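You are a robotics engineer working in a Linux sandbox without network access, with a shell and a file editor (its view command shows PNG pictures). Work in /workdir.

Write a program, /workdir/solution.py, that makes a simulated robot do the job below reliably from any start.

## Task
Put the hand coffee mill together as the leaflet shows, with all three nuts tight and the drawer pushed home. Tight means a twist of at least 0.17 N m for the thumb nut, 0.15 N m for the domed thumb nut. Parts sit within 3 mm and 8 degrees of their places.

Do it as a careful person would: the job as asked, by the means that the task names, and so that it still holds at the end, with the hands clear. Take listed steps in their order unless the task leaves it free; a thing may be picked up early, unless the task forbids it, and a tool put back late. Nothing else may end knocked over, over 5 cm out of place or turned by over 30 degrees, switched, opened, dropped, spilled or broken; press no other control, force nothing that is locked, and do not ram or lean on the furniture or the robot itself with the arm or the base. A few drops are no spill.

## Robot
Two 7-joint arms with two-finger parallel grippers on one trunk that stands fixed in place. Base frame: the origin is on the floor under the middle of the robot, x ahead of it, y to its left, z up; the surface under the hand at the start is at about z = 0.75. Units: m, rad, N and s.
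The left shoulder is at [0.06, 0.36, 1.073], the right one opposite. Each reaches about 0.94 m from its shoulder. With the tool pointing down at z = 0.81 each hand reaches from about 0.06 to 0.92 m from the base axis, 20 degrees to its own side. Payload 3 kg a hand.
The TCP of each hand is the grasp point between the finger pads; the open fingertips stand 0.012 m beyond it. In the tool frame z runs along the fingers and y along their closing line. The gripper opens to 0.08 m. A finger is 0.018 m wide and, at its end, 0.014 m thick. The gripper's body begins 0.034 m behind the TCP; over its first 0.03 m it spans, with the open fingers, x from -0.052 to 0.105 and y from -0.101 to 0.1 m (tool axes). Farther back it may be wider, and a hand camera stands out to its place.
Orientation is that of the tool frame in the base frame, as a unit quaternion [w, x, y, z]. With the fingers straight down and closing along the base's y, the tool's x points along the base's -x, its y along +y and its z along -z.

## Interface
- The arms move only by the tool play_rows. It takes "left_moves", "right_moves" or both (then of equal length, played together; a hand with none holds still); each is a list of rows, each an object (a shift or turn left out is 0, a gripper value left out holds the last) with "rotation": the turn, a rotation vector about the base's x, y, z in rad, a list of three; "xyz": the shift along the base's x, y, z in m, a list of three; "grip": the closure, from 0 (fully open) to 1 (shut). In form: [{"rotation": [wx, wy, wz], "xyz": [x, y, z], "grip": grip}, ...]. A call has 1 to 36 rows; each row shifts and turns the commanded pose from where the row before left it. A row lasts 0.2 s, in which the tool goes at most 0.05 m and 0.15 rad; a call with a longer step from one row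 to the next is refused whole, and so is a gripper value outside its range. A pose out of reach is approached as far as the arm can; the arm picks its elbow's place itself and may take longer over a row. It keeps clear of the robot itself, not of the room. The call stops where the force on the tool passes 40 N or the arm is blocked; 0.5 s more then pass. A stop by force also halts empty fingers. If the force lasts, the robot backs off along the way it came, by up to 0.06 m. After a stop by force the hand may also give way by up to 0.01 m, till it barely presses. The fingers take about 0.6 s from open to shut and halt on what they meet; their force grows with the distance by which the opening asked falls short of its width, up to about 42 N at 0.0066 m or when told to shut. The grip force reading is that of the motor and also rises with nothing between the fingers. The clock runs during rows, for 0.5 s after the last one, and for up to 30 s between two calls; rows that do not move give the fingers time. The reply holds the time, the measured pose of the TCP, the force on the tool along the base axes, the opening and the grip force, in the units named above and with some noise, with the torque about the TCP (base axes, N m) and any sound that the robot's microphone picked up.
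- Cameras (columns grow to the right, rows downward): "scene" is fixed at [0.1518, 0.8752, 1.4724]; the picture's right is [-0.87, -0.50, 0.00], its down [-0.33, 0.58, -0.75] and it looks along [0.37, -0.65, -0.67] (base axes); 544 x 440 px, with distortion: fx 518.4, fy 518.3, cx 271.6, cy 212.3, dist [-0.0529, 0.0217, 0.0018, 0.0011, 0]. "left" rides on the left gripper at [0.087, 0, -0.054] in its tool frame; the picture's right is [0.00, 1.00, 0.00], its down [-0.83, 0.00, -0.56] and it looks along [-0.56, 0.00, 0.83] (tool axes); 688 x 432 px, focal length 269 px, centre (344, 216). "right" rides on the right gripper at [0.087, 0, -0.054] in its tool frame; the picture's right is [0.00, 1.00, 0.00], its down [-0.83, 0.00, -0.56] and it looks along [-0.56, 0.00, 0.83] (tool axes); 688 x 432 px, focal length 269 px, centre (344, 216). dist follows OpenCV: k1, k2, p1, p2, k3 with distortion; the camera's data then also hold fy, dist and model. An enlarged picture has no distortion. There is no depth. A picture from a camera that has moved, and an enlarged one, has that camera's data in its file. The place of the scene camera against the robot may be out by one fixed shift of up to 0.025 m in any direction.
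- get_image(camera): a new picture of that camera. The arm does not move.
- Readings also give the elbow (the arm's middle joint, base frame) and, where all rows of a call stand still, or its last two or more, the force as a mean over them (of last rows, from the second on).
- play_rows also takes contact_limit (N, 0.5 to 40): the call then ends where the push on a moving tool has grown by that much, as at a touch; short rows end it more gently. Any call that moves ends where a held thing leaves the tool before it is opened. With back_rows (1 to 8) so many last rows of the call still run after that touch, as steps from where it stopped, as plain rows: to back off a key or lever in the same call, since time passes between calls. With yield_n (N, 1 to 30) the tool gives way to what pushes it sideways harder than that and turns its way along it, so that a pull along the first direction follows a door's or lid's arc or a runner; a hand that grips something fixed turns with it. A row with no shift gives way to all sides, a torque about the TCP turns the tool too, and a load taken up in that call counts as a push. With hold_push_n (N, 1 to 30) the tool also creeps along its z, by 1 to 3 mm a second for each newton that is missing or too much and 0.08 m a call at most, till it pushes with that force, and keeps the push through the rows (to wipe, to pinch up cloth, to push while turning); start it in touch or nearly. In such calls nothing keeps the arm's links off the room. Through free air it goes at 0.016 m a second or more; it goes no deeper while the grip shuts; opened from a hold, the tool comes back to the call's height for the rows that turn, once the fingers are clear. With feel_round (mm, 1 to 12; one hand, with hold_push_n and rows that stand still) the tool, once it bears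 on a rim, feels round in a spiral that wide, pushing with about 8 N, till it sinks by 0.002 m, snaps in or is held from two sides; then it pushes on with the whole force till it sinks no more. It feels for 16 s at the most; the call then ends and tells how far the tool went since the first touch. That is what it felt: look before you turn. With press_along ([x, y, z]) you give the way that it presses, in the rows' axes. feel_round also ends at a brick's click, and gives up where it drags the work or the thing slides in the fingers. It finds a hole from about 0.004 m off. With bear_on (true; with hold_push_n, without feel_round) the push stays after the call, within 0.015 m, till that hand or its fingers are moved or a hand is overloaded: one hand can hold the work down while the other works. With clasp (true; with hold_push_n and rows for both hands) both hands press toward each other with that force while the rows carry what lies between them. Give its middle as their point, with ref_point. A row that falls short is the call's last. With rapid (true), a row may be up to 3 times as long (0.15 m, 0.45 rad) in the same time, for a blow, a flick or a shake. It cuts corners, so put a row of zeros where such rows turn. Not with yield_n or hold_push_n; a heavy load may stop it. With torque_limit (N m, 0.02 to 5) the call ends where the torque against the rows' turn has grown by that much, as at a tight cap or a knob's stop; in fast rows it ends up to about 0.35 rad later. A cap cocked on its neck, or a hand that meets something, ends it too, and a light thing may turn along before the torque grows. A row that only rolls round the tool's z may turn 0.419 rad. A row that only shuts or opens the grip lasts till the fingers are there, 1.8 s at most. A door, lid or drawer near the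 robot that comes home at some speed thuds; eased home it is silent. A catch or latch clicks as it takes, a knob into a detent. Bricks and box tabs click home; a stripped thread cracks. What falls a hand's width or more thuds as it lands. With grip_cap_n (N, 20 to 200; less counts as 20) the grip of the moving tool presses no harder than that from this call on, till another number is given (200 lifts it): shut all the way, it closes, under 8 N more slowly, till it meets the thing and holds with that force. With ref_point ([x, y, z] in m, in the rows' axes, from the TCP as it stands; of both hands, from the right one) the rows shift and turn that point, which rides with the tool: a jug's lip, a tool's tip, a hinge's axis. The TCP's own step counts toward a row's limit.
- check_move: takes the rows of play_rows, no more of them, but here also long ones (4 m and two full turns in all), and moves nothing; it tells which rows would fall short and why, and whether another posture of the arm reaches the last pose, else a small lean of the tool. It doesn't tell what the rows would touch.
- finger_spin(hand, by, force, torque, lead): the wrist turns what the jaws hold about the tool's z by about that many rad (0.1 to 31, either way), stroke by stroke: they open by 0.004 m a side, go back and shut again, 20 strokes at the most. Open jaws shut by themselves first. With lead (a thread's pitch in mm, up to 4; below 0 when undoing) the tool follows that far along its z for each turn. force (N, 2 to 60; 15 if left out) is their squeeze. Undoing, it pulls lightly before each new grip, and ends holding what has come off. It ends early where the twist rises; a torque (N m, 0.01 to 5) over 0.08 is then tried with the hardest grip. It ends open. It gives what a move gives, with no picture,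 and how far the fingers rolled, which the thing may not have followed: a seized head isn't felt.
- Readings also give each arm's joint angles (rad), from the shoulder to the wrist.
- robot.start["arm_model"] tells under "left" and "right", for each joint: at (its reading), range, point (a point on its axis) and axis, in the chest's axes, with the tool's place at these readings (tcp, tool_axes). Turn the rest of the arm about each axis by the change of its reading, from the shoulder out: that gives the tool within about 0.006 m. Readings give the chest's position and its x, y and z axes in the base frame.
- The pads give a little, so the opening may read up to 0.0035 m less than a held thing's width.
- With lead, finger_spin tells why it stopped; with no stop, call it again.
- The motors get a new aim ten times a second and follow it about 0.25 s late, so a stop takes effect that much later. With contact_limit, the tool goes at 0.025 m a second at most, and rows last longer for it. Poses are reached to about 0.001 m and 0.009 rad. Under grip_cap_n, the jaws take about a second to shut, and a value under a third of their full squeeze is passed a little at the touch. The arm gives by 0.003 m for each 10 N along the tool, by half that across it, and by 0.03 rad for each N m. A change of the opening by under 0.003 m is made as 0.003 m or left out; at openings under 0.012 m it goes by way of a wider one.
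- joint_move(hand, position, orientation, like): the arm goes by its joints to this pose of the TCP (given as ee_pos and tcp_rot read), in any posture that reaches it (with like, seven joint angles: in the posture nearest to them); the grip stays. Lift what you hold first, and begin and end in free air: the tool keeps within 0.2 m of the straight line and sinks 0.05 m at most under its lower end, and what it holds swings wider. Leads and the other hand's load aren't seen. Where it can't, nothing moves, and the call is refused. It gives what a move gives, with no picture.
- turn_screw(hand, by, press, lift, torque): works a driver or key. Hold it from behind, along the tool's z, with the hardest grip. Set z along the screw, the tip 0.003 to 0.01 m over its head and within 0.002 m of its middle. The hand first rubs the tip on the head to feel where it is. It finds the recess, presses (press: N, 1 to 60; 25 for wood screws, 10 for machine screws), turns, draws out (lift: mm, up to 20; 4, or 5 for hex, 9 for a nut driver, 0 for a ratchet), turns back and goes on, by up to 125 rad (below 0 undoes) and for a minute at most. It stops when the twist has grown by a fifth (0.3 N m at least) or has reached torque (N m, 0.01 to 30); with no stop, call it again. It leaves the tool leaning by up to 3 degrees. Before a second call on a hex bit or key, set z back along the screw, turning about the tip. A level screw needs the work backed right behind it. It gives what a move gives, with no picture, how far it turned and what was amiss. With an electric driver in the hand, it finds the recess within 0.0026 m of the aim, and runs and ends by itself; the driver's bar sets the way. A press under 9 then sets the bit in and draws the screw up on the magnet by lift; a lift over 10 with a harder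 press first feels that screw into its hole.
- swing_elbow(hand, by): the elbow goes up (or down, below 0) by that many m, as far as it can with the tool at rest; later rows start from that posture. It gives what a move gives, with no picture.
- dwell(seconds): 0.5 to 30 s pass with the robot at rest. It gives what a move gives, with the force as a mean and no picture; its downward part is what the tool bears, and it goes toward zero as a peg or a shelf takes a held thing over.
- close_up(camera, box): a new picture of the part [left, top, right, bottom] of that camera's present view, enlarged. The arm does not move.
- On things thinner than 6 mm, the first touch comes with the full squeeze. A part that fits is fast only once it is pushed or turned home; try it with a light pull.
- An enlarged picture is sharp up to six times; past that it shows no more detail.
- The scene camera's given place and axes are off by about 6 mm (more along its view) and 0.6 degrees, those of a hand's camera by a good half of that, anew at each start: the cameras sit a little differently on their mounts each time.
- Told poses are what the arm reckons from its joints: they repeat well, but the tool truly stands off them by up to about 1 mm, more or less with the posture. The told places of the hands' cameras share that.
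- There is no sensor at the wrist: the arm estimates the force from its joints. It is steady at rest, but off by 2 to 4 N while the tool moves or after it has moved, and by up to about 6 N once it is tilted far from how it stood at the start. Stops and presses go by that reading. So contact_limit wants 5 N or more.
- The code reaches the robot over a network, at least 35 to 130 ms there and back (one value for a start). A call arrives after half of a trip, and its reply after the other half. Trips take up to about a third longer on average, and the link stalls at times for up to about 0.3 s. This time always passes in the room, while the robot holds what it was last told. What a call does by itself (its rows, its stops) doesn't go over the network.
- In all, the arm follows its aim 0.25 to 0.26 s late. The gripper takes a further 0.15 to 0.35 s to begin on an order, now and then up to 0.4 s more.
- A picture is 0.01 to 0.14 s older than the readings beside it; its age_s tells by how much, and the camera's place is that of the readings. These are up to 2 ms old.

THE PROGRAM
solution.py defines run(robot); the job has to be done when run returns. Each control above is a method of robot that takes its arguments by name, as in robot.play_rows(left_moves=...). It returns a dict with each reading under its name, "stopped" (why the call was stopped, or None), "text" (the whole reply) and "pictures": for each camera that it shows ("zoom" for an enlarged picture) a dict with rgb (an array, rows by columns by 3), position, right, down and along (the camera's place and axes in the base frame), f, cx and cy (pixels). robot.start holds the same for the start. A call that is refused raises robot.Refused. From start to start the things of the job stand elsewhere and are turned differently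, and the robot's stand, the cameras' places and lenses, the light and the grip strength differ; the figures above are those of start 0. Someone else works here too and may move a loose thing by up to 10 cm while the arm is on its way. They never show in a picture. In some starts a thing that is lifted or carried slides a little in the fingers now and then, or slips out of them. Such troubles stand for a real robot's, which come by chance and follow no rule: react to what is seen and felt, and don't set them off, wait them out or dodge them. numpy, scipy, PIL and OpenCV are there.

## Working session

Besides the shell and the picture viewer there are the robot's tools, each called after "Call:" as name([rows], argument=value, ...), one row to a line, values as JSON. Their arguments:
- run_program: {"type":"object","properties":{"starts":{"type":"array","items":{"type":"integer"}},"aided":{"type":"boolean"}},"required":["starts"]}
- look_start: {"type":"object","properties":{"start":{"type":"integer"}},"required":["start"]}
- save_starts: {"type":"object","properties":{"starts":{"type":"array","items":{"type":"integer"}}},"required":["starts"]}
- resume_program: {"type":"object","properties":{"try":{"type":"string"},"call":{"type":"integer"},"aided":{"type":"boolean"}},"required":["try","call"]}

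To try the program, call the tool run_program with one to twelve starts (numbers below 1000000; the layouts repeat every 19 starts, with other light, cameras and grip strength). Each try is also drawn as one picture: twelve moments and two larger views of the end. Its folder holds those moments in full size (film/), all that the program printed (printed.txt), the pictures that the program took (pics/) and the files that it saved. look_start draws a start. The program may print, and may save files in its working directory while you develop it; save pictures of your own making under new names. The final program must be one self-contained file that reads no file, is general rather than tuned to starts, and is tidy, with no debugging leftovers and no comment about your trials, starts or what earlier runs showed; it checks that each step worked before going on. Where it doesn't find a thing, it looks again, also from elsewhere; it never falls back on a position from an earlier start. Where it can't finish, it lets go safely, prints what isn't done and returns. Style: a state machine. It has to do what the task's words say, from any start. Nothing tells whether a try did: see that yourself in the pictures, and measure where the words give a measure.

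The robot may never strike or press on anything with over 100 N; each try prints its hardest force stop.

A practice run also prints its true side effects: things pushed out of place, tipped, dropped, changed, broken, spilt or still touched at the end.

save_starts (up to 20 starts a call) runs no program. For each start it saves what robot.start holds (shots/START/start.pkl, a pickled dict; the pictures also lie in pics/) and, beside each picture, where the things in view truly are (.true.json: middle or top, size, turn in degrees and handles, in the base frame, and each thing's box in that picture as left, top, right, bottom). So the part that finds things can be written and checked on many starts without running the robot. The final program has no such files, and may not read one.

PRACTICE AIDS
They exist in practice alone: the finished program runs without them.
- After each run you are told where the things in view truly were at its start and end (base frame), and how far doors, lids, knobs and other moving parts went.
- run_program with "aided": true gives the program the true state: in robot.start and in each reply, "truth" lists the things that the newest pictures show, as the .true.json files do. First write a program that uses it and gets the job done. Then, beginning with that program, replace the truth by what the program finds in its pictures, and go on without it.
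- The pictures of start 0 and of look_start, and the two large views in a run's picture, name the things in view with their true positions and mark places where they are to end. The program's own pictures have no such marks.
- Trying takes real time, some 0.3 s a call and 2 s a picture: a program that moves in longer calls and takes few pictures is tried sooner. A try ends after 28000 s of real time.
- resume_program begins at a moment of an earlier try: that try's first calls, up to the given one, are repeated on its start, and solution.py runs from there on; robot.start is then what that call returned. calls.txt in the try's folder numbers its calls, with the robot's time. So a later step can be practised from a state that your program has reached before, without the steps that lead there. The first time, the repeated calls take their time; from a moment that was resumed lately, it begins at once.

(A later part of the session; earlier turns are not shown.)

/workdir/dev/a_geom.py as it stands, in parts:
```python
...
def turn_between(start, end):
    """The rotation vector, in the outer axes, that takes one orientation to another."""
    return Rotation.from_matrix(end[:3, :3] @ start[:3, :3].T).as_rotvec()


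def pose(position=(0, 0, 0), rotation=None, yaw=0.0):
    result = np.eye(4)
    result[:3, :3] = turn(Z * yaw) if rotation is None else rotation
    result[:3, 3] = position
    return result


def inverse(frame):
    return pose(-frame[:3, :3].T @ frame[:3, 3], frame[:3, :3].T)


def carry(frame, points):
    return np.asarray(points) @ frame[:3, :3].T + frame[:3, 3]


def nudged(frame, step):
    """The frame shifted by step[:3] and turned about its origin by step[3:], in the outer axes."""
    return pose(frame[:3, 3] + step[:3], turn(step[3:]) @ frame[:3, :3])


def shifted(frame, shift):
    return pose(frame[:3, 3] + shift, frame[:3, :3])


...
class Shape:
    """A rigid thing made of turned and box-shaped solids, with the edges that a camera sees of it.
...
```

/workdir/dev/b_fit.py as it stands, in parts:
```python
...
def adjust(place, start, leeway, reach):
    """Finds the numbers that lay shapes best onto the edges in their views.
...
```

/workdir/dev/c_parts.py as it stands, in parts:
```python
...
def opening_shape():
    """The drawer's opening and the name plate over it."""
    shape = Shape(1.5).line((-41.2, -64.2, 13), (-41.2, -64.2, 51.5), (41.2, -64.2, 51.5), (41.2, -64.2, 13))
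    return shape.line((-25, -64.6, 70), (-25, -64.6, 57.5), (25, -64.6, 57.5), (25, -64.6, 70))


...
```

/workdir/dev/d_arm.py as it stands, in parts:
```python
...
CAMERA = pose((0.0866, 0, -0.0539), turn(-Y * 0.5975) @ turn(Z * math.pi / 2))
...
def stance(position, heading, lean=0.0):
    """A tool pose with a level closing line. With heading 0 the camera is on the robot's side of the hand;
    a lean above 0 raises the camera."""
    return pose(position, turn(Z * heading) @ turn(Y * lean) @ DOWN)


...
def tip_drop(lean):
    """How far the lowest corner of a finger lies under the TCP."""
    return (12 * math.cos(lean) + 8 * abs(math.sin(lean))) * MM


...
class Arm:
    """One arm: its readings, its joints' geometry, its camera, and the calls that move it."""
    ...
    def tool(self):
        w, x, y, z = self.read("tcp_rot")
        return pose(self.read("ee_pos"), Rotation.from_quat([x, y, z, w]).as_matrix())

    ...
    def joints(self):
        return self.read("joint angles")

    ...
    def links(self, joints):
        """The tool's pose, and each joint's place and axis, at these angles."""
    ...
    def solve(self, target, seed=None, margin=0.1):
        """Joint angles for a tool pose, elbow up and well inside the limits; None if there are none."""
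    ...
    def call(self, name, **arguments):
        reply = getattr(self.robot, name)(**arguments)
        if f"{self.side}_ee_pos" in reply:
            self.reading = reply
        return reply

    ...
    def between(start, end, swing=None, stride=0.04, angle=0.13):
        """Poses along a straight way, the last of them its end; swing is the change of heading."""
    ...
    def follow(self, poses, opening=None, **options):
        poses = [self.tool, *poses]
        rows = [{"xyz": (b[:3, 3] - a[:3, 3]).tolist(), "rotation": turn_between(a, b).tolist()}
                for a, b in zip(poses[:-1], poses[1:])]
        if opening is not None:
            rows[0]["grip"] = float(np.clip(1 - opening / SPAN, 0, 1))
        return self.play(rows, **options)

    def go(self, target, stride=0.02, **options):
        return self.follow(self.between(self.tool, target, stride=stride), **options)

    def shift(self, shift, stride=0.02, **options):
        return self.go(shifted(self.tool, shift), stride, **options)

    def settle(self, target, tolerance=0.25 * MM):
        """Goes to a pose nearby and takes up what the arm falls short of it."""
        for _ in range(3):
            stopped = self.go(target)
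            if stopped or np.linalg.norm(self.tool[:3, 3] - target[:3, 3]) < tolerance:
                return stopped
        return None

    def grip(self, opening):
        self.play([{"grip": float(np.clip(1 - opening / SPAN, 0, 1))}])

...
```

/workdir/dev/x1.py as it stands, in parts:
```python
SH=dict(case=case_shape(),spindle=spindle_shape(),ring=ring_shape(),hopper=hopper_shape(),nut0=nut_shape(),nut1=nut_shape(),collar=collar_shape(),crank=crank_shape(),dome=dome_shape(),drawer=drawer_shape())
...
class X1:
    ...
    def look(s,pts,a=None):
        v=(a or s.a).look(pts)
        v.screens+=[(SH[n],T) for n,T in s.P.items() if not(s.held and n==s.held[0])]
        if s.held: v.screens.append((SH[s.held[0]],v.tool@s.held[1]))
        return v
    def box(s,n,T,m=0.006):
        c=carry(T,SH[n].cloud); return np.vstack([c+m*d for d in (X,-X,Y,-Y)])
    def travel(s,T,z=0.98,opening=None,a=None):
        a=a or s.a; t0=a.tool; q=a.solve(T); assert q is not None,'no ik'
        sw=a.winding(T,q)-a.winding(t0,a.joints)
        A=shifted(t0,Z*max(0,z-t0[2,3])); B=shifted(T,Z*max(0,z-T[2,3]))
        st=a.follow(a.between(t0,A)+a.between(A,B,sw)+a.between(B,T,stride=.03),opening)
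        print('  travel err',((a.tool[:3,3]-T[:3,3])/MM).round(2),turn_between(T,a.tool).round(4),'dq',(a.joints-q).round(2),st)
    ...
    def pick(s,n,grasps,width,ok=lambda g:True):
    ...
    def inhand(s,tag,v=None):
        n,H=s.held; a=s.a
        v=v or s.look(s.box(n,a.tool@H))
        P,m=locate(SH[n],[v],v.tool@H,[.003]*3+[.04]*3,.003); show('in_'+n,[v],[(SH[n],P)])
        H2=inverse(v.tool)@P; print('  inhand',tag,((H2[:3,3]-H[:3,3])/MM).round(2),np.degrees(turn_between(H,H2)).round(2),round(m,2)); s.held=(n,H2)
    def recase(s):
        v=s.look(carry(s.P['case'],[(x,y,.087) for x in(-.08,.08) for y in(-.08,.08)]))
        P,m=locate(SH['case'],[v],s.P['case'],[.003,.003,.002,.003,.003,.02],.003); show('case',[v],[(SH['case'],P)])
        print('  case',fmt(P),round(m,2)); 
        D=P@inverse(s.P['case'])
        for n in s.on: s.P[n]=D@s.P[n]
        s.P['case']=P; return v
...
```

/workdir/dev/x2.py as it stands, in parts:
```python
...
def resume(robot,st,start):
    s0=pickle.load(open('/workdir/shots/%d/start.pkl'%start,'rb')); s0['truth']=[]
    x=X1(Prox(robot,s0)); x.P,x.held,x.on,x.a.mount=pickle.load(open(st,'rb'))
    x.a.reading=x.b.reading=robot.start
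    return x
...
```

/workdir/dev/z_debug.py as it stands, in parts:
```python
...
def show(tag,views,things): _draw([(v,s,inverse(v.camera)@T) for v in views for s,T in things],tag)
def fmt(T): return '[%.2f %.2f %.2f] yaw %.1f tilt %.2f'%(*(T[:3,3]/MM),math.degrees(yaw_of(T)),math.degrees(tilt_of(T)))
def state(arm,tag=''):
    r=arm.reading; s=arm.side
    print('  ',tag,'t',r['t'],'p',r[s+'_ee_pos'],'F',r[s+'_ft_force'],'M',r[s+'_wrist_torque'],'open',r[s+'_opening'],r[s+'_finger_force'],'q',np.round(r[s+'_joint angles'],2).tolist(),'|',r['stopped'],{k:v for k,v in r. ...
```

```bash
cd /workdir; tail -1 runs/011_start0/calls.txt; cat > dev/x3.py <<'EOF'
import time
def ty(r,*names): return [(t['name'],t['yaw'],t['centre']) for t in r['truth'] if t['name'] in names]
def save(x,n): pickle.dump((x.P,x.held,x.on,x.a.mount),open(n,'wb'))
def run(robot):
    x=resume(robot,'/workdir/runs/011_start0/st.pk',0); a=x.a
    x.P.pop('crank'); x.on.remove('crank')
    a.shift(Z*.05); x.recase()
    x.pick('drawer',[stance((s*.0376,.016,.022+tip_drop(-.3)),math.pi/2,-.3) for s in (1,)],.005)
    n,H=x.held; S=pose((0,-.064-.125,.0137))
    x.travel(shifted(x.P['case']@S@inverse(H),Z*.0),z=.9)
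    x.inhand('front')
    op=opening_shape(); C=x.P['case']
    v=x.look(carry(C,[(a_,b_,c_) for a_ in(-.08,.08) for b_ in(-.09,-.05) for c_ in (0,.09)]))
    def place(st): return [(v,sh,inverse(v.camera)@nudged(C,st)) for sh in (op,SH['case'])]
    st,m=adjust(place,np.zeros(6),[.003,.003,.002,.003,.003,.02],.003); C=nudged(C,st); print(fmt(C),m); show('front',[v],[(op,C),(SH['case'],C)])
    T=shifted(C@S@inverse(x.held[1]),a.tool[:3,3]-v.tool[:3,3]); a.settle(T); state(a,'front')
    way=C[:3,1]
    for k in range(4):
        a.go(shifted(T,way*.022*(k+1)),stride=.005,contact_limit=8); state(a,'in')
    print(ty(a.call('get_image',camera='left'),'mill case','grounds drawer'))
    a.grip(.02); a.shift(Z*.035-way*.01); D=C@S@pose((0,.088,-.0017))
    a.grip(0.0)
    T=D@stance((0,-.05,.018+tip_drop(-.3)-.006),math.pi/2,-.3)
    a.go(shifted(T,Z*.035)); a.go(T); save(x,'st.pk')
    for k in range(12):
        a.go(shifted(T,way*.006*(k+1)),stride=.003,contact_limit=20); state(a,'push'); print(ty(a.call('get_image',camera='left'),'mill case','grounds drawer'))
    a.shift(-way*.03); a.shift(Z*.05); x.look(carry(C,[(a_,b_,c_) for a_ in(-.08,.08) for b_ in(-.09,-.05) for c_ in (0,.09)]))
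EOF
cat dev/a_geom.py dev/b_fit.py dev/c_parts.py dev/d_arm.py dev/z_debug.py dev/x1.py dev/x2.py dev/x3.py > solution.py
```

```text
261 384.8 s play_rows
```

Call:
resume_program(try="011_start0", call=261, aided=true)

```text
start 0: the program crashed; ended at 390 s after 13 calls; force stops 3, the hardest at 43 N; side effects: mill drawer is still touched; picture: runs/012_start0/film.png
truly, at the start (base frame, m): mill case middle [0.622, 0.269, 0.802], turned -2.0 degrees; burr spindle middle [0.753, 0.283, 0.808], turned -66.0 degrees; ring burr middle [0.444, 0.287, 0.765], turned -62.0 degrees; hopper middle [0.667, 0.592, 0.777], turned 71.0 degrees; thrust collar middle [0.552, 0.386, 0.754], turned -53.0 degrees; crank middle [0.488, 0.1, 0.769], turned 25.0 degrees; grounds drawer middle [0.495, -0.053, 0.771], turned 137.0 degrees; thumb nut middle [0.44, 0.187, 0.759], turned -108.0 degrees; thumb nut middle [0.771, 0.056, 0.759], turned 58.0 degrees; domed thumb nut middle [0.756, 0.195, 0.76], turned 28.0 degrees; vanilla syrup middle [0.628, -0.165, 0.816], turned -84.0 degrees; mint syrup middle [0.558, -0.24, 0.816], turned -87.0 degrees; cherry syrup middle [0.718, -0.245, 0.816], turned -98.0 degrees
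truly, at the end (base frame, m): mill case middle [0.623, 0.271, 0.802], turned -4.0 degrees; burr spindle middle [0.623, 0.27, 0.862], turned -107.0 degrees; ring burr middle [0.295, 0.298, 0.774], turned 155.0 degrees; hopper middle [0.623, 0.271, 0.864], turned 41.0 degrees; thrust collar middle [0.623, 0.271, 0.895], turned 161.0 degrees; crank middle [0.488, 0.018, 0.764], turned 52.0 degrees; grounds drawer middle [0.495, -0.053, 0.801], turned 138.0 degrees; thumb nut middle [0.561, 0.217, 0.85], turned 148.0 degrees; thumb nut middle [0.771, 0.056, 0.759], turned 58.0 degrees; domed thumb nut middle [0.756, 0.195, 0.76], turned 28.0 degrees; vanilla syrup middle [0.628, -0.165, 0.816], turned -84.0 degrees; mint syrup middle [0.558, -0.24, 0.816], turned -87.0 degrees; cherry syrup middle [0.718, -0.245, 0.816], turned -98.0 degrees; syrup stand middle [0.613, -0.43, 0.767], turned -90.0 degrees
  case [623.31 267.42 749.48] yaw -4.3 tilt 0.06 0.54
pick drawer clear 0.040668292465185885 heading -2.321287905152458 tilt 0.2999999999999998
  travel err [-0.27 -1.33 -0.83] [-0.0008  0.0038 -0.0029] dq [ 1.19  0.63 -1.36 -0.1   0.98  0.69 -0.47] None
  seen [525.69 -21.78 749.35] yaw 137.4 tilt 0.04 0.7280105594406613 truth [525.49 -20.31 750.00] yaw 137.0 tilt 0.00
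   down t 387.8 p [0.4864, -0.0072, 0.7849] F [-0.3, -1.1, 0.4] M [0.2, 0.06, -0.07] open 0.0209 0.0 q [1.71, 1.13, -1.17, 2.01, 1.5, 1.29, -2.53] | None {'stops so far': '3, the hardest at 43 N'}
   shut t 389.0 p [0.4864, -0.0072, 0.785] F [-0.4, -1.6, 0.5] M [0.28, 0.06, -0.07] open 0.0044 41.5 q [1.71, 1.13, -1.17, 2.01, 1.5, 1.29, -2.53] | None {'stops so far': '3, the hardest at 43 N'}
  inhand onTable [-0.03 -0.04 -0.52] [-0.03  0.12  0.01] 0.68
  inhand lifted [-0.19 -0.1  -0.17] [ 0.34  0.07 -0.19] 0.66
Traceback (most recent call last):
  File "solution.py", line 805, in run
    x.travel(shifted(x.P['case']@S@inverse(H),Z*.0),z=.9)
    ~~~~~~~~^^^^^^^^^^^^^^^^^^^^^^^^^^^^^^^^^^^^^^^^^^^^^
  File "solution.py", line 687, in travel
    a=a or s.a; t0=a.tool; q=a.solve(T); assert q is not None,'no ik'
                                                ^^^^^^^^^^^^^
AssertionError: no ik
```

```bash
cd /workdir; cat runs/012_start0/printed.txt | cut -c1-230
```

```text
  case [623.31 267.42 749.48] yaw -4.3 tilt 0.06 0.54
pick drawer clear 0.040668292465185885 heading -2.321287905152458 tilt 0.2999999999999998
  travel err [-0.27 -1.33 -0.83] [-0.0008  0.0038 -0.0029] dq [ 1.19  0.63 -1.36 -0.1   0.98  0.69 -0.47] None
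  seen [525.69 -21.78 749.35] yaw 137.4 tilt 0.04 0.7280105594406613 truth [525.49 -20.31 750.00] yaw 137.0 tilt 0.00
   down t 387.8 p [0.4864, -0.0072, 0.7849] F [-0.3, -1.1, 0.4] M [0.2, 0.06, -0.07] open 0.0209 0.0 q [1.71, 1.13, -1.17, 2.01, 1.5, 1.29, -2.53] | None {'stops so far': '3, the hardest at 43 N'}
   shut t 389.0 p [0.4864, -0.0072, 0.785] F [-0.4, -1.6, 0.5] M [0.28, 0.06, -0.07] open 0.0044 41.5 q [1.71, 1.13, -1.17, 2.01, 1.5, 1.29, -2.53] | None {'stops so far': '3, the hardest at 43 N'}
  inhand onTable [-0.03 -0.04 -0.52] [-0.03  0.12  0.01] 0.68
  inhand lifted [-0.19 -0.1  -0.17] [ 0.34  0.07 -0.19] 0.66
Traceback (most recent call last):
  File "solution.py", line 805, in run
    x.travel(shifted(x.P['case']@S@inverse(H),Z*.0),z=.9)
    ~~~~~~~~^^^^^^^^^^^^^^^^^^^^^^^^^^^^^^^^^^^^^^^^^^^^^
  File "solution.py", line 687, in travel
    a=a or s.a; t0=a.tool; q=a.solve(T); assert q is not None,'no ik'
                                                ^^^^^^^^^^^^^
AssertionError: no ik
```

```bash
cd /workdir; tail -3 runs/012_start0/calls.txt; cat > dev/x3.py <<'EOF'
import time
def ty(r,*names): return [(t['name'],t['yaw'],t['centre']) for t in r['truth'] if t['name'] in names]
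def save(x,n): pickle.dump((x.P,x.held,x.on,x.a.mount),open(n,'wb'))
def run(robot):
    x=X1(robot); x.on=[]
    a=x.a; x.travel(stance([.35,.55,1.15],0)); x.a=a=x.b
    for k in range(1):
        T=stance((.5,.1,1.0),1.0); q=a.solve(T); w=Rotation.from_matrix(T[:3,:3]).as_quat()
        r=a.call('joint_move',hand='right',position=T[:3,3].tolist(),orientation=[w[3],*w[:3]],like=q.tolist()); state(a,'jm'); print(q.round(2),a.limits)
    C=x.P['case']; vs=[]
    for h,l in((1.0,.3),(2.0,.3),(0,.3)):
        T=stance(C[:3,3]+Z*.2-Y*.1-X*.05,h,l); q0=a.joints; t0=a.tool
        rows=a.between(a.tool,T)
        a.follow(rows); vs.append(a.look(carry(C,[(x_,y,.087) for x_ in(-.085,.085) for y in(-.085,.085)])))
        q=q0.copy()
        for R in rows:
            for i in range(5):
                tool,piv,ax=a.links(q); J=np.vstack([np.cross(ax,tool[:3,3]-piv).T,ax.T]); q=q+np.linalg.pinv(J)@np.r_[R[:3,3]-tool[:3,3],turn_between(tool,R)]
        print('q0',q0.round(2),'pinv',q.round(2),'real',a.joints.round(2))
    def place(p):
        M=nudged(np.eye(4),p[6:12]); return [(v,SH['case'],inverse(v.told@M)@nudged(C,p[:6])) for v in vs]
    p,m=adjust(place,np.zeros(12),[.002,.002,.001,.002,.002,.03,.004,.004,.004,.006,.006,.006],0.012)
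    a.mount=nudged(np.eye(4),p[6:12]); x.P['case']=nudged(C,p[:6]); print('calib',p.round(5),m)
    x.P['bot']=pose((.628,-.165,.75)); SH['bot']=Shape(2).box((-27,27),(-27,27),(0,132))
    x.pick('drawer',[stance((s*.0376,.016,.022+tip_drop(-.3)),math.pi/2,-.3) for s in (1,-1)],.005)
    n,H=x.held; S=pose((0,-.064-.125,.0137))
    a.shift(Z*.03)
    rows=a.between(a.tool,shifted(x.P['case']@S@inverse(H),Z*.05))
    print(robot.check_move(right_moves=[{"xyz": (b[:3, 3] - c[:3, 3]).tolist(), "rotation": turn_between(c, b).tolist()} for c,b in zip([a.tool]+rows[:-1],rows)]))
    x.travel(shifted(x.P['case']@S@inverse(H),Z*.0),z=.86)
    x.inhand('front')
    op=opening_shape(); C=x.P['case']
    v=x.look(carry(C,[(a_,b_,c_) for a_ in(-.08,.08) for b_ in(-.09,-.05) for c_ in (0,.09)]))
    def place(st): return [(v,sh,inverse(v.camera)@nudged(C,st)) for sh in (op,SH['case'])]
    st,m=adjust(place,np.zeros(6),[.003,.003,.002,.003,.003,.02],.003); C=nudged(C,st); print(fmt(C),m); show('front',[v],[(op,C),(SH['case'],C)])
    T=shifted(C@S@inverse(x.held[1]),a.tool[:3,3]-v.tool[:3,3]); a.settle(T); state(a,'front')
    way=C[:3,1]
    for k in range(4):
        a.go(shifted(T,way*.022*(k+1)),stride=.005,contact_limit=8); state(a,'in')
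    print(ty(a.call('get_image',camera='right'),'mill case','grounds drawer'))
    x.held=None
    a.grip(.02); a.shift(Z*.035-way*.01); D=C@S@pose((0,.088,-.0017))
    a.grip(0.0)
    T=D@stance((0,-.05,.018+tip_drop(-.3)-.006),math.pi/2,-.3)
    a.go(shifted(T,Z*.035)); a.go(T); save(x,'st.pk')
    for k in range(11):
        a.go(shifted(T,way*.006*(k+1)),stride=.003,contact_limit=20); state(a,'push'); print(ty(a.call('get_image',camera='right'),'mill case','grounds drawer'))
    a.shift(-way*.03); a.shift(Z*.05); x.look(carry(C,[(a_,b_,c_) for a_ in(-.08,.08) for b_ in(-.09,-.05) for c_ in (0,.09)]))
EOF
cat dev/a_geom.py dev/b_fit.py dev/c_parts.py dev/d_arm.py dev/z_debug.py dev/x1.py dev/x2.py dev/x3.py > solution.py
```

```text
272 389.1 s close_up
273 390.2 s play_rows
274 390.4 s close_up
```

Call:
run_program(starts=[19], aided=true)

```text
start 19: the program crashed; ended at 34 s after 24 calls; force stops 0; side effects: mill drawer is still touched; picture: runs/013_start19/film.png
truly, at the start (base frame, m): mill case middle [0.622, 0.269, 0.802], turned -2.0 degrees; burr spindle middle [0.753, 0.283, 0.808], turned -66.0 degrees; ring burr middle [0.444, 0.287, 0.765], turned -62.0 degrees; hopper middle [0.667, 0.592, 0.777], turned 71.0 degrees; thrust collar middle [0.552, 0.386, 0.754], turned -53.0 degrees; crank middle [0.488, 0.1, 0.769], turned 25.0 degrees; grounds drawer middle [0.495, -0.053, 0.771], turned 137.0 degrees; thumb nut middle [0.44, 0.187, 0.759], turned -108.0 degrees; thumb nut middle [0.771, 0.056, 0.759], turned 58.0 degrees; domed thumb nut middle [0.756, 0.195, 0.76], turned 28.0 degrees; vanilla syrup middle [0.628, -0.165, 0.816], turned -84.0 degrees; cherry syrup middle [0.718, -0.245, 0.816], turned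 -98.0 degrees; mint syrup middle [0.558, -0.24, 0.816], turned -87.0 degrees; mill leaflet middle [0.918, 0.257, 0.883], turned -90.0 degrees
truly, at the end (base frame, m): mill case middle [0.622, 0.269, 0.802], turned -2.0 degrees; burr spindle middle [0.753, 0.283, 0.808], turned -66.0 degrees; ring burr middle [0.444, 0.287, 0.765], turned -62.0 degrees; hopper middle [0.667, 0.592, 0.777], turned 71.0 degrees; thrust collar middle [0.552, 0.386, 0.754], turned -53.0 degrees; crank middle [0.488, 0.1, 0.769], turned 25.0 degrees; grounds drawer middle [0.616, 0.124, 0.785], turned -2.0 degrees; thumb nut middle [0.44, 0.187, 0.759], turned -108.0 degrees; thumb nut middle [0.771, 0.056, 0.759], turned 58.0 degrees; domed thumb nut middle [0.756, 0.195, 0.76], turned 28.0 degrees; vanilla syrup middle [0.628, -0.165, 0.816], turned -84.0 degrees; mill leaflet middle [0.918, 0.257, 0.883], turned -90.0 degrees; cherry syrup middle [0.718, -0.245, 0.816], turned -98.0 degrees; mint syrup middle [0.558, -0.24, 0.816], turned -87.0 degrees
: [0.75, 0.882]}, {'name': 'cherry syrup', 'centre': [0.718, -0.245, 0.816], 'size': [0.05, 0.05, 0.132], 'yaw': -98.0, 'tilt': 0, 'foot_top_z': [0.75, 0.882]}, {'name': 'syrup stand', 'centre': [0.613, -0.43, 0.767], 'size': [0.256, 0.084, 0.034], 'yaw': -90.0, 'tilt': 0, 'foot_top_z': [0.75, 0.784]}], 'pictures': {}}
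  travel err [-0.46  0.49  0.26] [-0.0013  0.0035  0.0058] dq [-0.03  0.    0.03 -0.   -0.04  0.    0.02] None
  inhand front [ 0.27  0.   -0.16] [-0.   -0.08 -0.05] 0.67
Traceback (most recent call last):
  File "solution.py", line 830, in run
    st,m=adjust(place,np.zeros(6),[.003,.003,.002,.003,.003,.02],.003); C=nudged(C,st); print(fmt(C),m); show('front',[v],[(op,C),(SH['case'],C)])
         ~~~~~~^^^^^^^^^^^^^^^^^^^^^^^^^^^^^^^^^^^^^^^^^^^^^^^^^^^^^^^
  File "solution.py", line 312, in adjust
    traces = [Trace(view, shape, relative, stage) for view, shape, relative in place(numbers)]
              ~~~~~^^^^^^^^^^^^^^^^^^^^^^^^^^^^^^
  File "solution.py", line 263, in __init__
    points, tangents = shape.edges(inverse(relative)[:3, 3])
                       ~~~~~~~~~~~^^^^^^^^^^^^^^^^^^^^^^^^^^
  File "solution.py", line 201, in edges
    seen = ~self.hides(points, eye)
            ~~~~~~~~~~^^^^^^^^^^^^^
  File "solution.py", line 163, in hides
    middle, radius = self.bounds.mean(0), np.linalg.norm(np.ptp(self.bounds, axis=0)) / 2
                     ^^^^^^^^^^^
  File "solution.py", line 159, in bounds
    return np.array([self.cloud.min(0), self.cloud.max(0)])
                     ^^^^^^^^^^
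  File "solution.py", line 155, in cloud
    return np.vstack(patches)
           ~~~~~~~~~^^^^^^^^^
ValueError: need at least one array to concatenate
```

```bash
cd /workdir; cat runs/013_start19/printed.txt | cut -c1-330
```

```text
  travel err [ 0.   0.4 -0.5] [0.    0.002 0.   ] dq [ 0.4  -0.04 -0.31 -0.01 -0.21  0.03  0.2 ] None
   jm t 4.1 p [0.5001, 0.1002, 1.0001] F [0.4, 1.9, -2.0] M [-0.21, 0.0, -0.06] open 0.08 0.0 q [0.78, 0.33, 0.03, 1.81, -0.01, 1.0, -0.19] | None {}
[ 0.81  0.33 -0.    1.81  0.    1.   -0.19] [[-2.86234  2.86234]
 [-1.72788  1.72788]
 [-2.86234  2.86234]
 [ 0.10472  3.03687]
 [-2.86234  2.86234]
 [-0.57596  3.12414]
 [-3.64774  2.07694]]
q0 [ 0.78  0.33  0.03  1.81 -0.01  1.   -0.19] pinv [ 0.82  1.14  0.01  0.53 -0.06  1.76 -0.18] real [ 0.82  1.12  0.01  0.57 -0.06  1.75 -0.18]
q0 [ 0.82  1.12  0.01  0.57 -0.06  1.75 -0.18] pinv [ 0.82  0.82  0.07  1.13 -0.33  1.34 -1.02] real [ 0.82  0.83  0.08  1.11 -0.34  1.35 -1.03]
q0 [ 0.82  0.83  0.08  1.11 -0.34  1.35 -1.03] pinv [ 0.75  0.93 -0.01  0.93  0.21  1.51  0.71] real [0.74 0.93 0.02 0.92 0.18 1.51 0.72]
calib [-4.10e-04  9.00e-05  9.00e-05  3.10e-04  6.70e-04 -1.20e-04  1.11e-03
 -3.40e-04  1.13e-03 -2.59e-03 -3.02e-03 -2.80e-04] 0.6793720261973033
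pick drawer clear 0.028729178389253488 heading -2.321287905152458 tilt 0.2999999999999998
  travel err [-1.37 -0.93  0.17] [ 0.0011  0.0003 -0.0008] dq [-0.43  0.05  0.45 -0.   -0.28  0.03  0.19] None
  seen [525.94 -20.99 749.63] yaw 137.3 tilt 0.08 0.7262395143969809 truth [525.49 -20.31 750.00] yaw 137.0 tilt 0.00
   down t 25.1 p [0.4876, -0.0075, 0.7856] F [1.9, 2.3, -0.6] M [-0.13, 0.01, 0.0] open 0.0205 0.0 q [0.3, 0.67, 0.41, 1.92, -0.38, 0.94, -3.02] | None {}
   shut t 26.3 p [0.4876, -0.0076, 0.7855] F [1.8, 2.4, -0.3] M [-0.14, 0.0, 0.01] open 0.0047 23.7 q [0.3, 0.67, 0.41, 1.92, -0.38, 0.94, -3.02] | None {}
  inhand onTable [-0.15  0.31 -0.17] [ 0.3   0.26 -0.13] 0.68
  inhand lifted [ 0.08 -0.02  0.03] [-0.14  0.02  0.01] 0.68
{'stopped': None, 'text': 'every row is in reach', 'every row is in reach': '', 'truth': [{'name': 'mill case', 'centre': [0.622, 0.269, 0.802], 'size': [0.148, 0.148, 0.105], 'yaw': -2.0, 'tilt': 0, 'foot_top_z': [0.75, 0.855]}, {'name': 'burr spindle', 'centre': [0.753, 0.283, 0.808], 'size': [0.034, 0.034, 0.117], 'yaw': -66.
  travel err [-0.46  0.49  0.26] [-0.0013  0.0035  0.0058] dq [-0.03  0.    0.03 -0.   -0.04  0.    0.02] None
  inhand front [ 0.27  0.   -0.16] [-0.   -0.08 -0.05] 0.67
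Traceback (most recent call last):
  File "solution.py", line 830, in run
    st,m=adjust(place,np.zeros(6),[.003,.003,.002,.003,.003,.02],.003); C=nudged(C,st); print(fmt(C),m); show('front',[v],[(op,C),(SH['case'],C)])
         ~~~~~~^^^^^^^^^^^^^^^^^^^^^^^^^^^^^^^^^^^^^^^^^^^^^^^^^^^^^^^
  File "solution.py", line 312, in adjust
    traces = [Trace(view, shape, relative, stage) for view, shape, relative in place(numbers)]
              ~~~~~^^^^^^^^^^^^^^^^^^^^^^^^^^^^^^
  File "solution.py", line 263, in __init__
    points, tangents = shape.edges(inverse(relative)[:3, 3])
                       ~~~~~~~~~~~^^^^^^^^^^^^^^^^^^^^^^^^^^
  File "solution.py", line 201, in edges
    seen = ~self.hides(points, eye)
            ~~~~~~~~~~^^^^^^^^^^^^^
  File "solution.py", line 163, in hides
    middle, radius = self.bounds.mean(0), np.linalg.norm(np.ptp(self.bounds, axis=0)) / 2
                     ^^^^^^^^^^^
  File "solution.py", line 159, in bounds
    return np.array([self.cloud.min(0), self.cloud.max(0)])
                     ^^^^^^^^^^
  File "solution.py", line 155, in cloud
    return np.vstack(patches)
           ~~~~~~~~~^^^^^^^^^
ValueError: need at least one array to concatenate
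```

```bash
cd /workdir; sed -i 's/op=opening_shape();/op=opening_shape().box((-64,64),(-64,64),(12,75),edges=False).box((-74,74),(-74,74),(75.4,87),edges=False);/; /check_move/d' dev/x3.py
cat dev/a_geom.py dev/b_fit.py dev/c_parts.py dev/d_arm.py dev/z_debug.py dev/x1.py dev/x2.py dev/x3.py > solution.py
```

```text
(no output)
```

Call:
run_program(starts=[19], aided=true)

```text
start 19: the program ran to its end; ended at 65 s after 61 calls; force stops 0; side effects: none; picture: runs/014_start19/film.png
truly, at the start (base frame, m): mill case middle [0.622, 0.269, 0.802], turned -2.0 degrees; burr spindle middle [0.753, 0.283, 0.808], turned -66.0 degrees; ring burr middle [0.444, 0.287, 0.765], turned -62.0 degrees; hopper middle [0.667, 0.592, 0.777], turned 71.0 degrees; thrust collar middle [0.552, 0.386, 0.754], turned -53.0 degrees; crank middle [0.488, 0.1, 0.769], turned 25.0 degrees; grounds drawer middle [0.495, -0.053, 0.771], turned 137.0 degrees; thumb nut middle [0.44, 0.187, 0.759], turned -108.0 degrees; thumb nut middle [0.771, 0.056, 0.759], turned 58.0 degrees; domed thumb nut middle [0.756, 0.195, 0.76], turned 28.0 degrees; vanilla syrup middle [0.628, -0.165, 0.816], turned -84.0 degrees; cherry syrup middle [0.718, -0.245, 0.816], turned -98.0 degrees; mint syrup middle [0.558, -0.24, 0.816], turned -87.0 degrees; mill leaflet middle [0.918, 0.257, 0.883], turned -90.0 degrees
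truly, at the end (base frame, m): mill case middle [0.622, 0.287, 0.802], turned -2.0 degrees; burr spindle middle [0.753, 0.283, 0.808], turned -66.0 degrees; ring burr middle [0.444, 0.287, 0.765], turned -62.0 degrees; hopper middle [0.667, 0.592, 0.777], turned 71.0 degrees; thrust collar middle [0.552, 0.386, 0.754], turned -53.0 degrees; crank middle [0.488, 0.1, 0.769], turned 25.0 degrees; grounds drawer middle [0.622, 0.267, 0.783], turned -2.0 degrees; thumb nut middle [0.44, 0.187, 0.759], turned -108.0 degrees; thumb nut middle [0.771, 0.056, 0.759], turned 58.0 degrees; domed thumb nut middle [0.756, 0.195, 0.76], turned 28.0 degrees; mill leaflet middle [0.918, 0.257, 0.883], turned -90.0 degrees; vanilla syrup middle [0.628, -0.165, 0.816], turned -84.0 degrees; mint syrup middle [0.558, -0.24, 0.816], turned -87.0 degrees; cherry syrup middle [0.718, -0.245, 0.816], turned -98.0 degrees
rawer', -2.0, [0.62, 0.212, 0.783])]
   push t 51.7 p [0.6168, 0.131, 0.7878] F [1.3, -0.7, -1.5] M [0.21, -0.23, -0.04] open 0.0 18.8 q [0.6, 0.9, 0.12, 1.51, 0.28, 0.54, -1.09] | None {}
[('mill case', -2.0, [0.622, 0.269, 0.802]), ('grounds drawer', -2.0, [0.62, 0.215, 0.783])]
   push t 52.8 p [0.6181, 0.1368, 0.7876] F [1.4, 0.2, -2.3] M [0.13, -0.12, -0.04] open 0.0 18.6 q [0.62, 0.92, 0.11, 1.48, 0.27, 0.57, -1.07] | None {}
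[('mill case', -2.0, [0.622, 0.269, 0.802]), ('grounds drawer', -2.0, [0.62, 0.22, 0.783])]
   push t 54.1 p [0.6167, 0.1433, 0.7876] F [0.5, 1.3, -1.1] M [-0.07, 0.02, -0.07] open 0.0 19.1 q [0.63, 0.93, 0.1, 1.46, 0.26, 0.58, -1.06] | None {}
[('mill case', -2.0, [0.622, 0.269, 0.802]), ('grounds drawer', -2.0, [0.62, 0.227, 0.783])]
   push t 55.2 p [0.6179, 0.1482, 0.7875] F [0.7, 1.2, -0.8] M [-0.01, 0.0, -0.06] open 0.0 18.5 q [0.63, 0.94, 0.11, 1.45, 0.26, 0.57, -1.06] | None {}
[('mill case', -2.0, [0.622, 0.269, 0.802]), ('grounds drawer', -2.0, [0.621, 0.232, 0.783])]
   push t 56.6 p [0.6185, 0.1553, 0.7884] F [1.1, 0.8, -1.2] M [0.05, -0.15, 0.12] open 0.0 18.9 q [0.64, 0.96, 0.1, 1.41, 0.25, 0.59, -1.04] | None {}
[('mill case', -2.0, [0.622, 0.269, 0.802]), ('grounds drawer', -2.0, [0.621, 0.239, 0.783])]
   push t 57.7 p [0.6181, 0.1609, 0.7867] F [0.8, -0.3, -0.9] M [0.19, -0.08, 0.06] open 0.0 19.4 q [0.65, 0.97, 0.1, 1.39, 0.25, 0.6, -1.03] | None {}
[('mill case', -2.0, [0.622, 0.269, 0.802]), ('grounds drawer', -2.0, [0.621, 0.244, 0.783])]
   push t 59.0 p [0.6182, 0.1661, 0.7873] F [0.1, -2.3, -1.4] M [0.08, -0.19, 0.1] open 0.0 18.5 q [0.66, 0.98, 0.1, 1.37, 0.25, 0.61, -1.02] | None {}
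[('mill case', -2.0, [0.622, 0.269, 0.802]), ('grounds drawer', -2.0, [0.621, 0.249, 0.783])]
   push t 60.3 p [0.619, 0.1723, 0.7888] F [0.8, -4.4, -1.9] M [0.11, -0.09, 0.03] open 0.0 19.0 q [0.66, 0.99, 0.1, 1.34, 0.24, 0.62, -1.01] | None {}
[('mill case', -2.0, [0.622, 0.275, 0.802]), ('grounds drawer', -2.0, [0.621, 0.256, 0.783])]
   push t 61.6 p [0.6187, 0.1794, 0.787] F [-0.5, -3.6, -1.6] M [0.01, -0.22, -0.06] open 0.0 19.0 q [0.67, 1.01, 0.09, 1.31, 0.24, 0.63, -1.0] | None {}
[('mill case', -2.0, [0.622, 0.282, 0.802]), ('grounds drawer', -2.0, [0.622, 0.263, 0.783])]
   push t 62.8 p [0.6189, 0.1839, 0.789] F [0.6, -3.9, -1.7] M [0.07, -0.06, 0.02] open 0.0 19.2 q [0.68, 1.02, 0.09, 1.29, 0.23, 0.64, -0.99] | None {}
[('mill case', -2.0, [0.622, 0.287, 0.802]), ('grounds drawer', -2.0, [0.622, 0.267, 0.783])]
```

```bash
cd /workdir; cat runs/014_start19/printed.txt | cut -c1-200 | tail -42
```

```text
q0 [ 0.82  1.12  0.01  0.57 -0.06  1.75 -0.18] pinv [ 0.82  0.82  0.07  1.13 -0.33  1.34 -1.02] real [ 0.82  0.83  0.08  1.11 -0.34  1.35 -1.03]
q0 [ 0.82  0.83  0.08  1.11 -0.34  1.35 -1.03] pinv [ 0.75  0.93 -0.01  0.93  0.21  1.51  0.71] real [0.74 0.93 0.02 0.92 0.18 1.51 0.72]
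calib [-4.10e-04  9.00e-05  9.00e-05  3.10e-04  6.70e-04 -1.20e-04  1.11e-03
 -3.40e-04  1.13e-03 -2.59e-03 -3.02e-03 -2.80e-04] 0.6793720261973033
pick drawer clear 0.028729178389253488 heading -2.321287905152458 tilt 0.2999999999999998
  travel err [-1.17 -1.03 -0.43] [-0.0005  0.0039 -0.0011] dq [-0.43  0.05  0.45 -0.01 -0.28  0.04  0.19] None
  seen [526.03 -21.04 749.61] yaw 137.3 tilt 0.07 0.7275763622053062 truth [525.49 -20.31 750.00] yaw 137.0 tilt 0.00
   down t 25.2 p [0.4881, -0.0063, 0.786] F [1.4, 2.3, -1.8] M [-0.27, 0.02, 0.13] open 0.0205 0.0 q [0.3, 0.67, 0.41, 1.92, -0.37, 0.94, -3.02] | None {}
   shut t 26.4 p [0.4876, -0.0065, 0.7858] F [1.2, 2.2, -1.2] M [-0.33, 0.1, 0.15] open 0.0047 23.7 q [0.3, 0.67, 0.41, 1.92, -0.37, 0.94, -3.02] | None {}
  inhand onTable [-0.57  0.36 -0.06] [-0.09  0.22 -0.36] 0.68
  inhand lifted [-0.01  0.01  0.02] [-0.01  0.02  0.1 ] 0.68
  travel err [ 1.27 -0.27 -0.82] [0.0037 0.0064 0.0051] dq [-0.03  0.01  0.03 -0.01 -0.03  0.    0.01] None
  inhand front [ 0.04  0.01 -0.01] [ 0.08 -0.11  0.16] 0.67
[621.77 269.84 749.95] yaw -1.9 tilt 0.10 0.7886466146873243
   front t 36.7 p [0.6537, 0.0945, 0.7985] F [0.4, 0.6, -2.6] M [0.03, -0.05, 0.22] open 0.0047 24.0 q [0.53, 0.9, 0.12, 1.48, 0.27, 0.6, -1.15] | None {}
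   in t 38.3 p [0.6548, 0.1162, 0.798] F [0.0, -0.4, -1.4] M [0.09, -0.04, 0.13] open 0.0047 24.1 q [0.56, 0.95, 0.11, 1.4, 0.25, 0.63, -1.11] | None {}
   in t 40.0 p [0.6552, 0.1379, 0.7987] F [-0.6, -0.3, -0.5] M [-0.12, -0.23, 0.02] open 0.0047 24.2 q [0.58, 0.99, 0.11, 1.31, 0.24, 0.67, -1.08] | None {}
   in t 41.6 p [0.6563, 0.1615, 0.7991] F [0.7, -0.4, -1.9] M [0.1, 0.04, 0.11] open 0.0047 24.1 q [0.62, 1.05, 0.1, 1.2, 0.22, 0.71, -1.03] | None {}
   in t 43.2 p [0.6569, 0.1825, 0.7987] F [-0.6, 0.8, -0.9] M [-0.14, -0.19, -0.11] open 0.0047 24.1 q [0.65, 1.11, 0.09, 1.09, 0.21, 0.75, -1.0] | None {}
[('mill case', -2.0, [0.622, 0.269, 0.802]), ('grounds drawer', -2.0, [0.62, 0.212, 0.784])]
   push t 50.3 p [0.6162, 0.1247, 0.7877] F [1.7, -0.1, -1.5] M [0.05, -0.03, 0.12] open 0.0 19.3 q [0.6, 0.9, 0.11, 1.53, 0.27, 0.55, -1.1] | None {}
[('mill case', -2.0, [0.622, 0.269, 0.802]), ('grounds drawer', -2.0, [0.62, 0.212, 0.783])]
   push t 51.7 p [0.6168, 0.131, 0.7878] F [1.3, -0.7, -1.5] M [0.21, -0.23, -0.04] open 0.0 18.8 q [0.6, 0.9, 0.12, 1.51, 0.28, 0.54, -1.09] | None {}
[('mill case', -2.0, [0.622, 0.269, 0.802]), ('grounds drawer', -2.0, [0.62, 0.215, 0.783])]
   push t 52.8 p [0.6181, 0.1368, 0.7876] F [1.4, 0.2, -2.3] M [0.13, -0.12, -0.04] open 0.0 18.6 q [0.62, 0.92, 0.11, 1.48, 0.27, 0.57, -1.07] | None {}
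[('mill case', -2.0, [0.622, 0.269, 0.802]), ('grounds drawer', -2.0, [0.62, 0.22, 0.783])]
   push t 54.1 p [0.6167, 0.1433, 0.7876] F [0.5, 1.3, -1.1] M [-0.07, 0.02, -0.07] open 0.0 19.1 q [0.63, 0.93, 0.1, 1.46, 0.26, 0.58, -1.06] | None {}
[('mill case', -2.0, [0.622, 0.269, 0.802]), ('grounds drawer', -2.0, [0.62, 0.227, 0.783])]
   push t 55.2 p [0.6179, 0.1482, 0.7875] F [0.7, 1.2, -0.8] M [-0.01, 0.0, -0.06] open 0.0 18.5 q [0.63, 0.94, 0.11, 1.45, 0.26, 0.57, -1.06] | None {}
[('mill case', -2.0, [0.622, 0.269, 0.802]), ('grounds drawer', -2.0, [0.621, 0.232, 0.783])]
   push t 56.6 p [0.6185, 0.1553, 0.7884] F [1.1, 0.8, -1.2] M [0.05, -0.15, 0.12] open 0.0 18.9 q [0.64, 0.96, 0.1, 1.41, 0.25, 0.59, -1.04] | None {}
[('mill case', -2.0, [0.622, 0.269, 0.802]), ('grounds drawer', -2.0, [0.621, 0.239, 0.783])]
   push t 57.7 p [0.6181, 0.1609, 0.7867] F [0.8, -0.3, -0.9] M [0.19, -0.08, 0.06] open 0.0 19.4 q [0.65, 0.97, 0.1, 1.39, 0.25, 0.6, -1.03] | None {}
[('mill case', -2.0, [0.622, 0.269, 0.802]), ('grounds drawer', -2.0, [0.621, 0.244, 0.783])]
   push t 59.0 p [0.6182, 0.1661, 0.7873] F [0.1, -2.3, -1.4] M [0.08, -0.19, 0.1] open 0.0 18.5 q [0.66, 0.98, 0.1, 1.37, 0.25, 0.61, -1.02] | None {}
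[('mill case', -2.0, [0.622, 0.269, 0.802]), ('grounds drawer', -2.0, [0.621, 0.249, 0.783])]
   push t 60.3 p [0.619, 0.1723, 0.7888] F [0.8, -4.4, -1.9] M [0.11, -0.09, 0.03] open 0.0 19.0 q [0.66, 0.99, 0.1, 1.34, 0.24, 0.62, -1.01] | None {}
[('mill case', -2.0, [0.622, 0.275, 0.802]), ('grounds drawer', -2.0, [0.621, 0.256, 0.783])]
   push t 61.6 p [0.6187, 0.1794, 0.787] F [-0.5, -3.6, -1.6] M [0.01, -0.22, -0.06] open 0.0 19.0 q [0.67, 1.01, 0.09, 1.31, 0.24, 0.63, -1.0] | None {}
[('mill case', -2.0, [0.622, 0.282, 0.802]), ('grounds drawer', -2.0, [0.622, 0.263, 0.783])]
   push t 62.8 p [0.6189, 0.1839, 0.789] F [0.6, -3.9, -1.7] M [0.07, -0.06, 0.02] open 0.0 19.2 q [0.68, 1.02, 0.09, 1.29, 0.23, 0.64, -0.99] | None {}
[('mill case', -2.0, [0.622, 0.287, 0.802]), ('grounds drawer', -2.0, [0.622, 0.267, 0.783])]
```

```bash
cd /workdir; cat > dev/x4.py <<'EOF'

def run(robot):
    a=Arm(robot,'left'); b=Arm(robot,'right'); out=[]
    def jm(arm,T):
        q=arm.solve(T); w=Rotation.from_matrix(T[:3,:3]).as_quat()
        arm.call('joint_move',hand=arm.side,position=T[:3,3].tolist(),orientation=[w[3],*w[:3]],like=q.tolist()); state(arm,'jm')
    def station(p,h,tilt):
        T=stance((0,0,0),h,.5975-tilt); return shifted(T,np.array(p)-(T@CAMERA)[:3,3])
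    jm(b,stance([.35,-.45,1.15],0))
    for p,h,t in (((.42,.42,1.2),0,.14),((.42,.08,1.2),0,.14),((.72,.25,1.2),-math.pi,.14)):
        jm(a,station(p,h,t))
        for box in ([0,0,344,216],[344,0,688,216],[0,216,344,432],[344,216,688,432]):
            r=robot.close_up(camera='left',box=box); d=r['pictures']['zoom']; out.append(d)
        r=robot.get_image(camera='left'); out.append(r['pictures']['left']); out[-1]['truth']=r['truth']
    for d in out: d['rgb']=cv2.imencode('.png',d['rgb'])[1]
    pickle.dump((out,robot.start['truth']),open('survey.pk','wb'))
EOF
cat dev/a_geom.py dev/b_fit.py dev/c_parts.py dev/d_arm.py dev/z_debug.py dev/x4.py > solution.py; df -h /workdir | tail -1
```

```text
/dev/vda        252G  1.7G   80G   3% /
```

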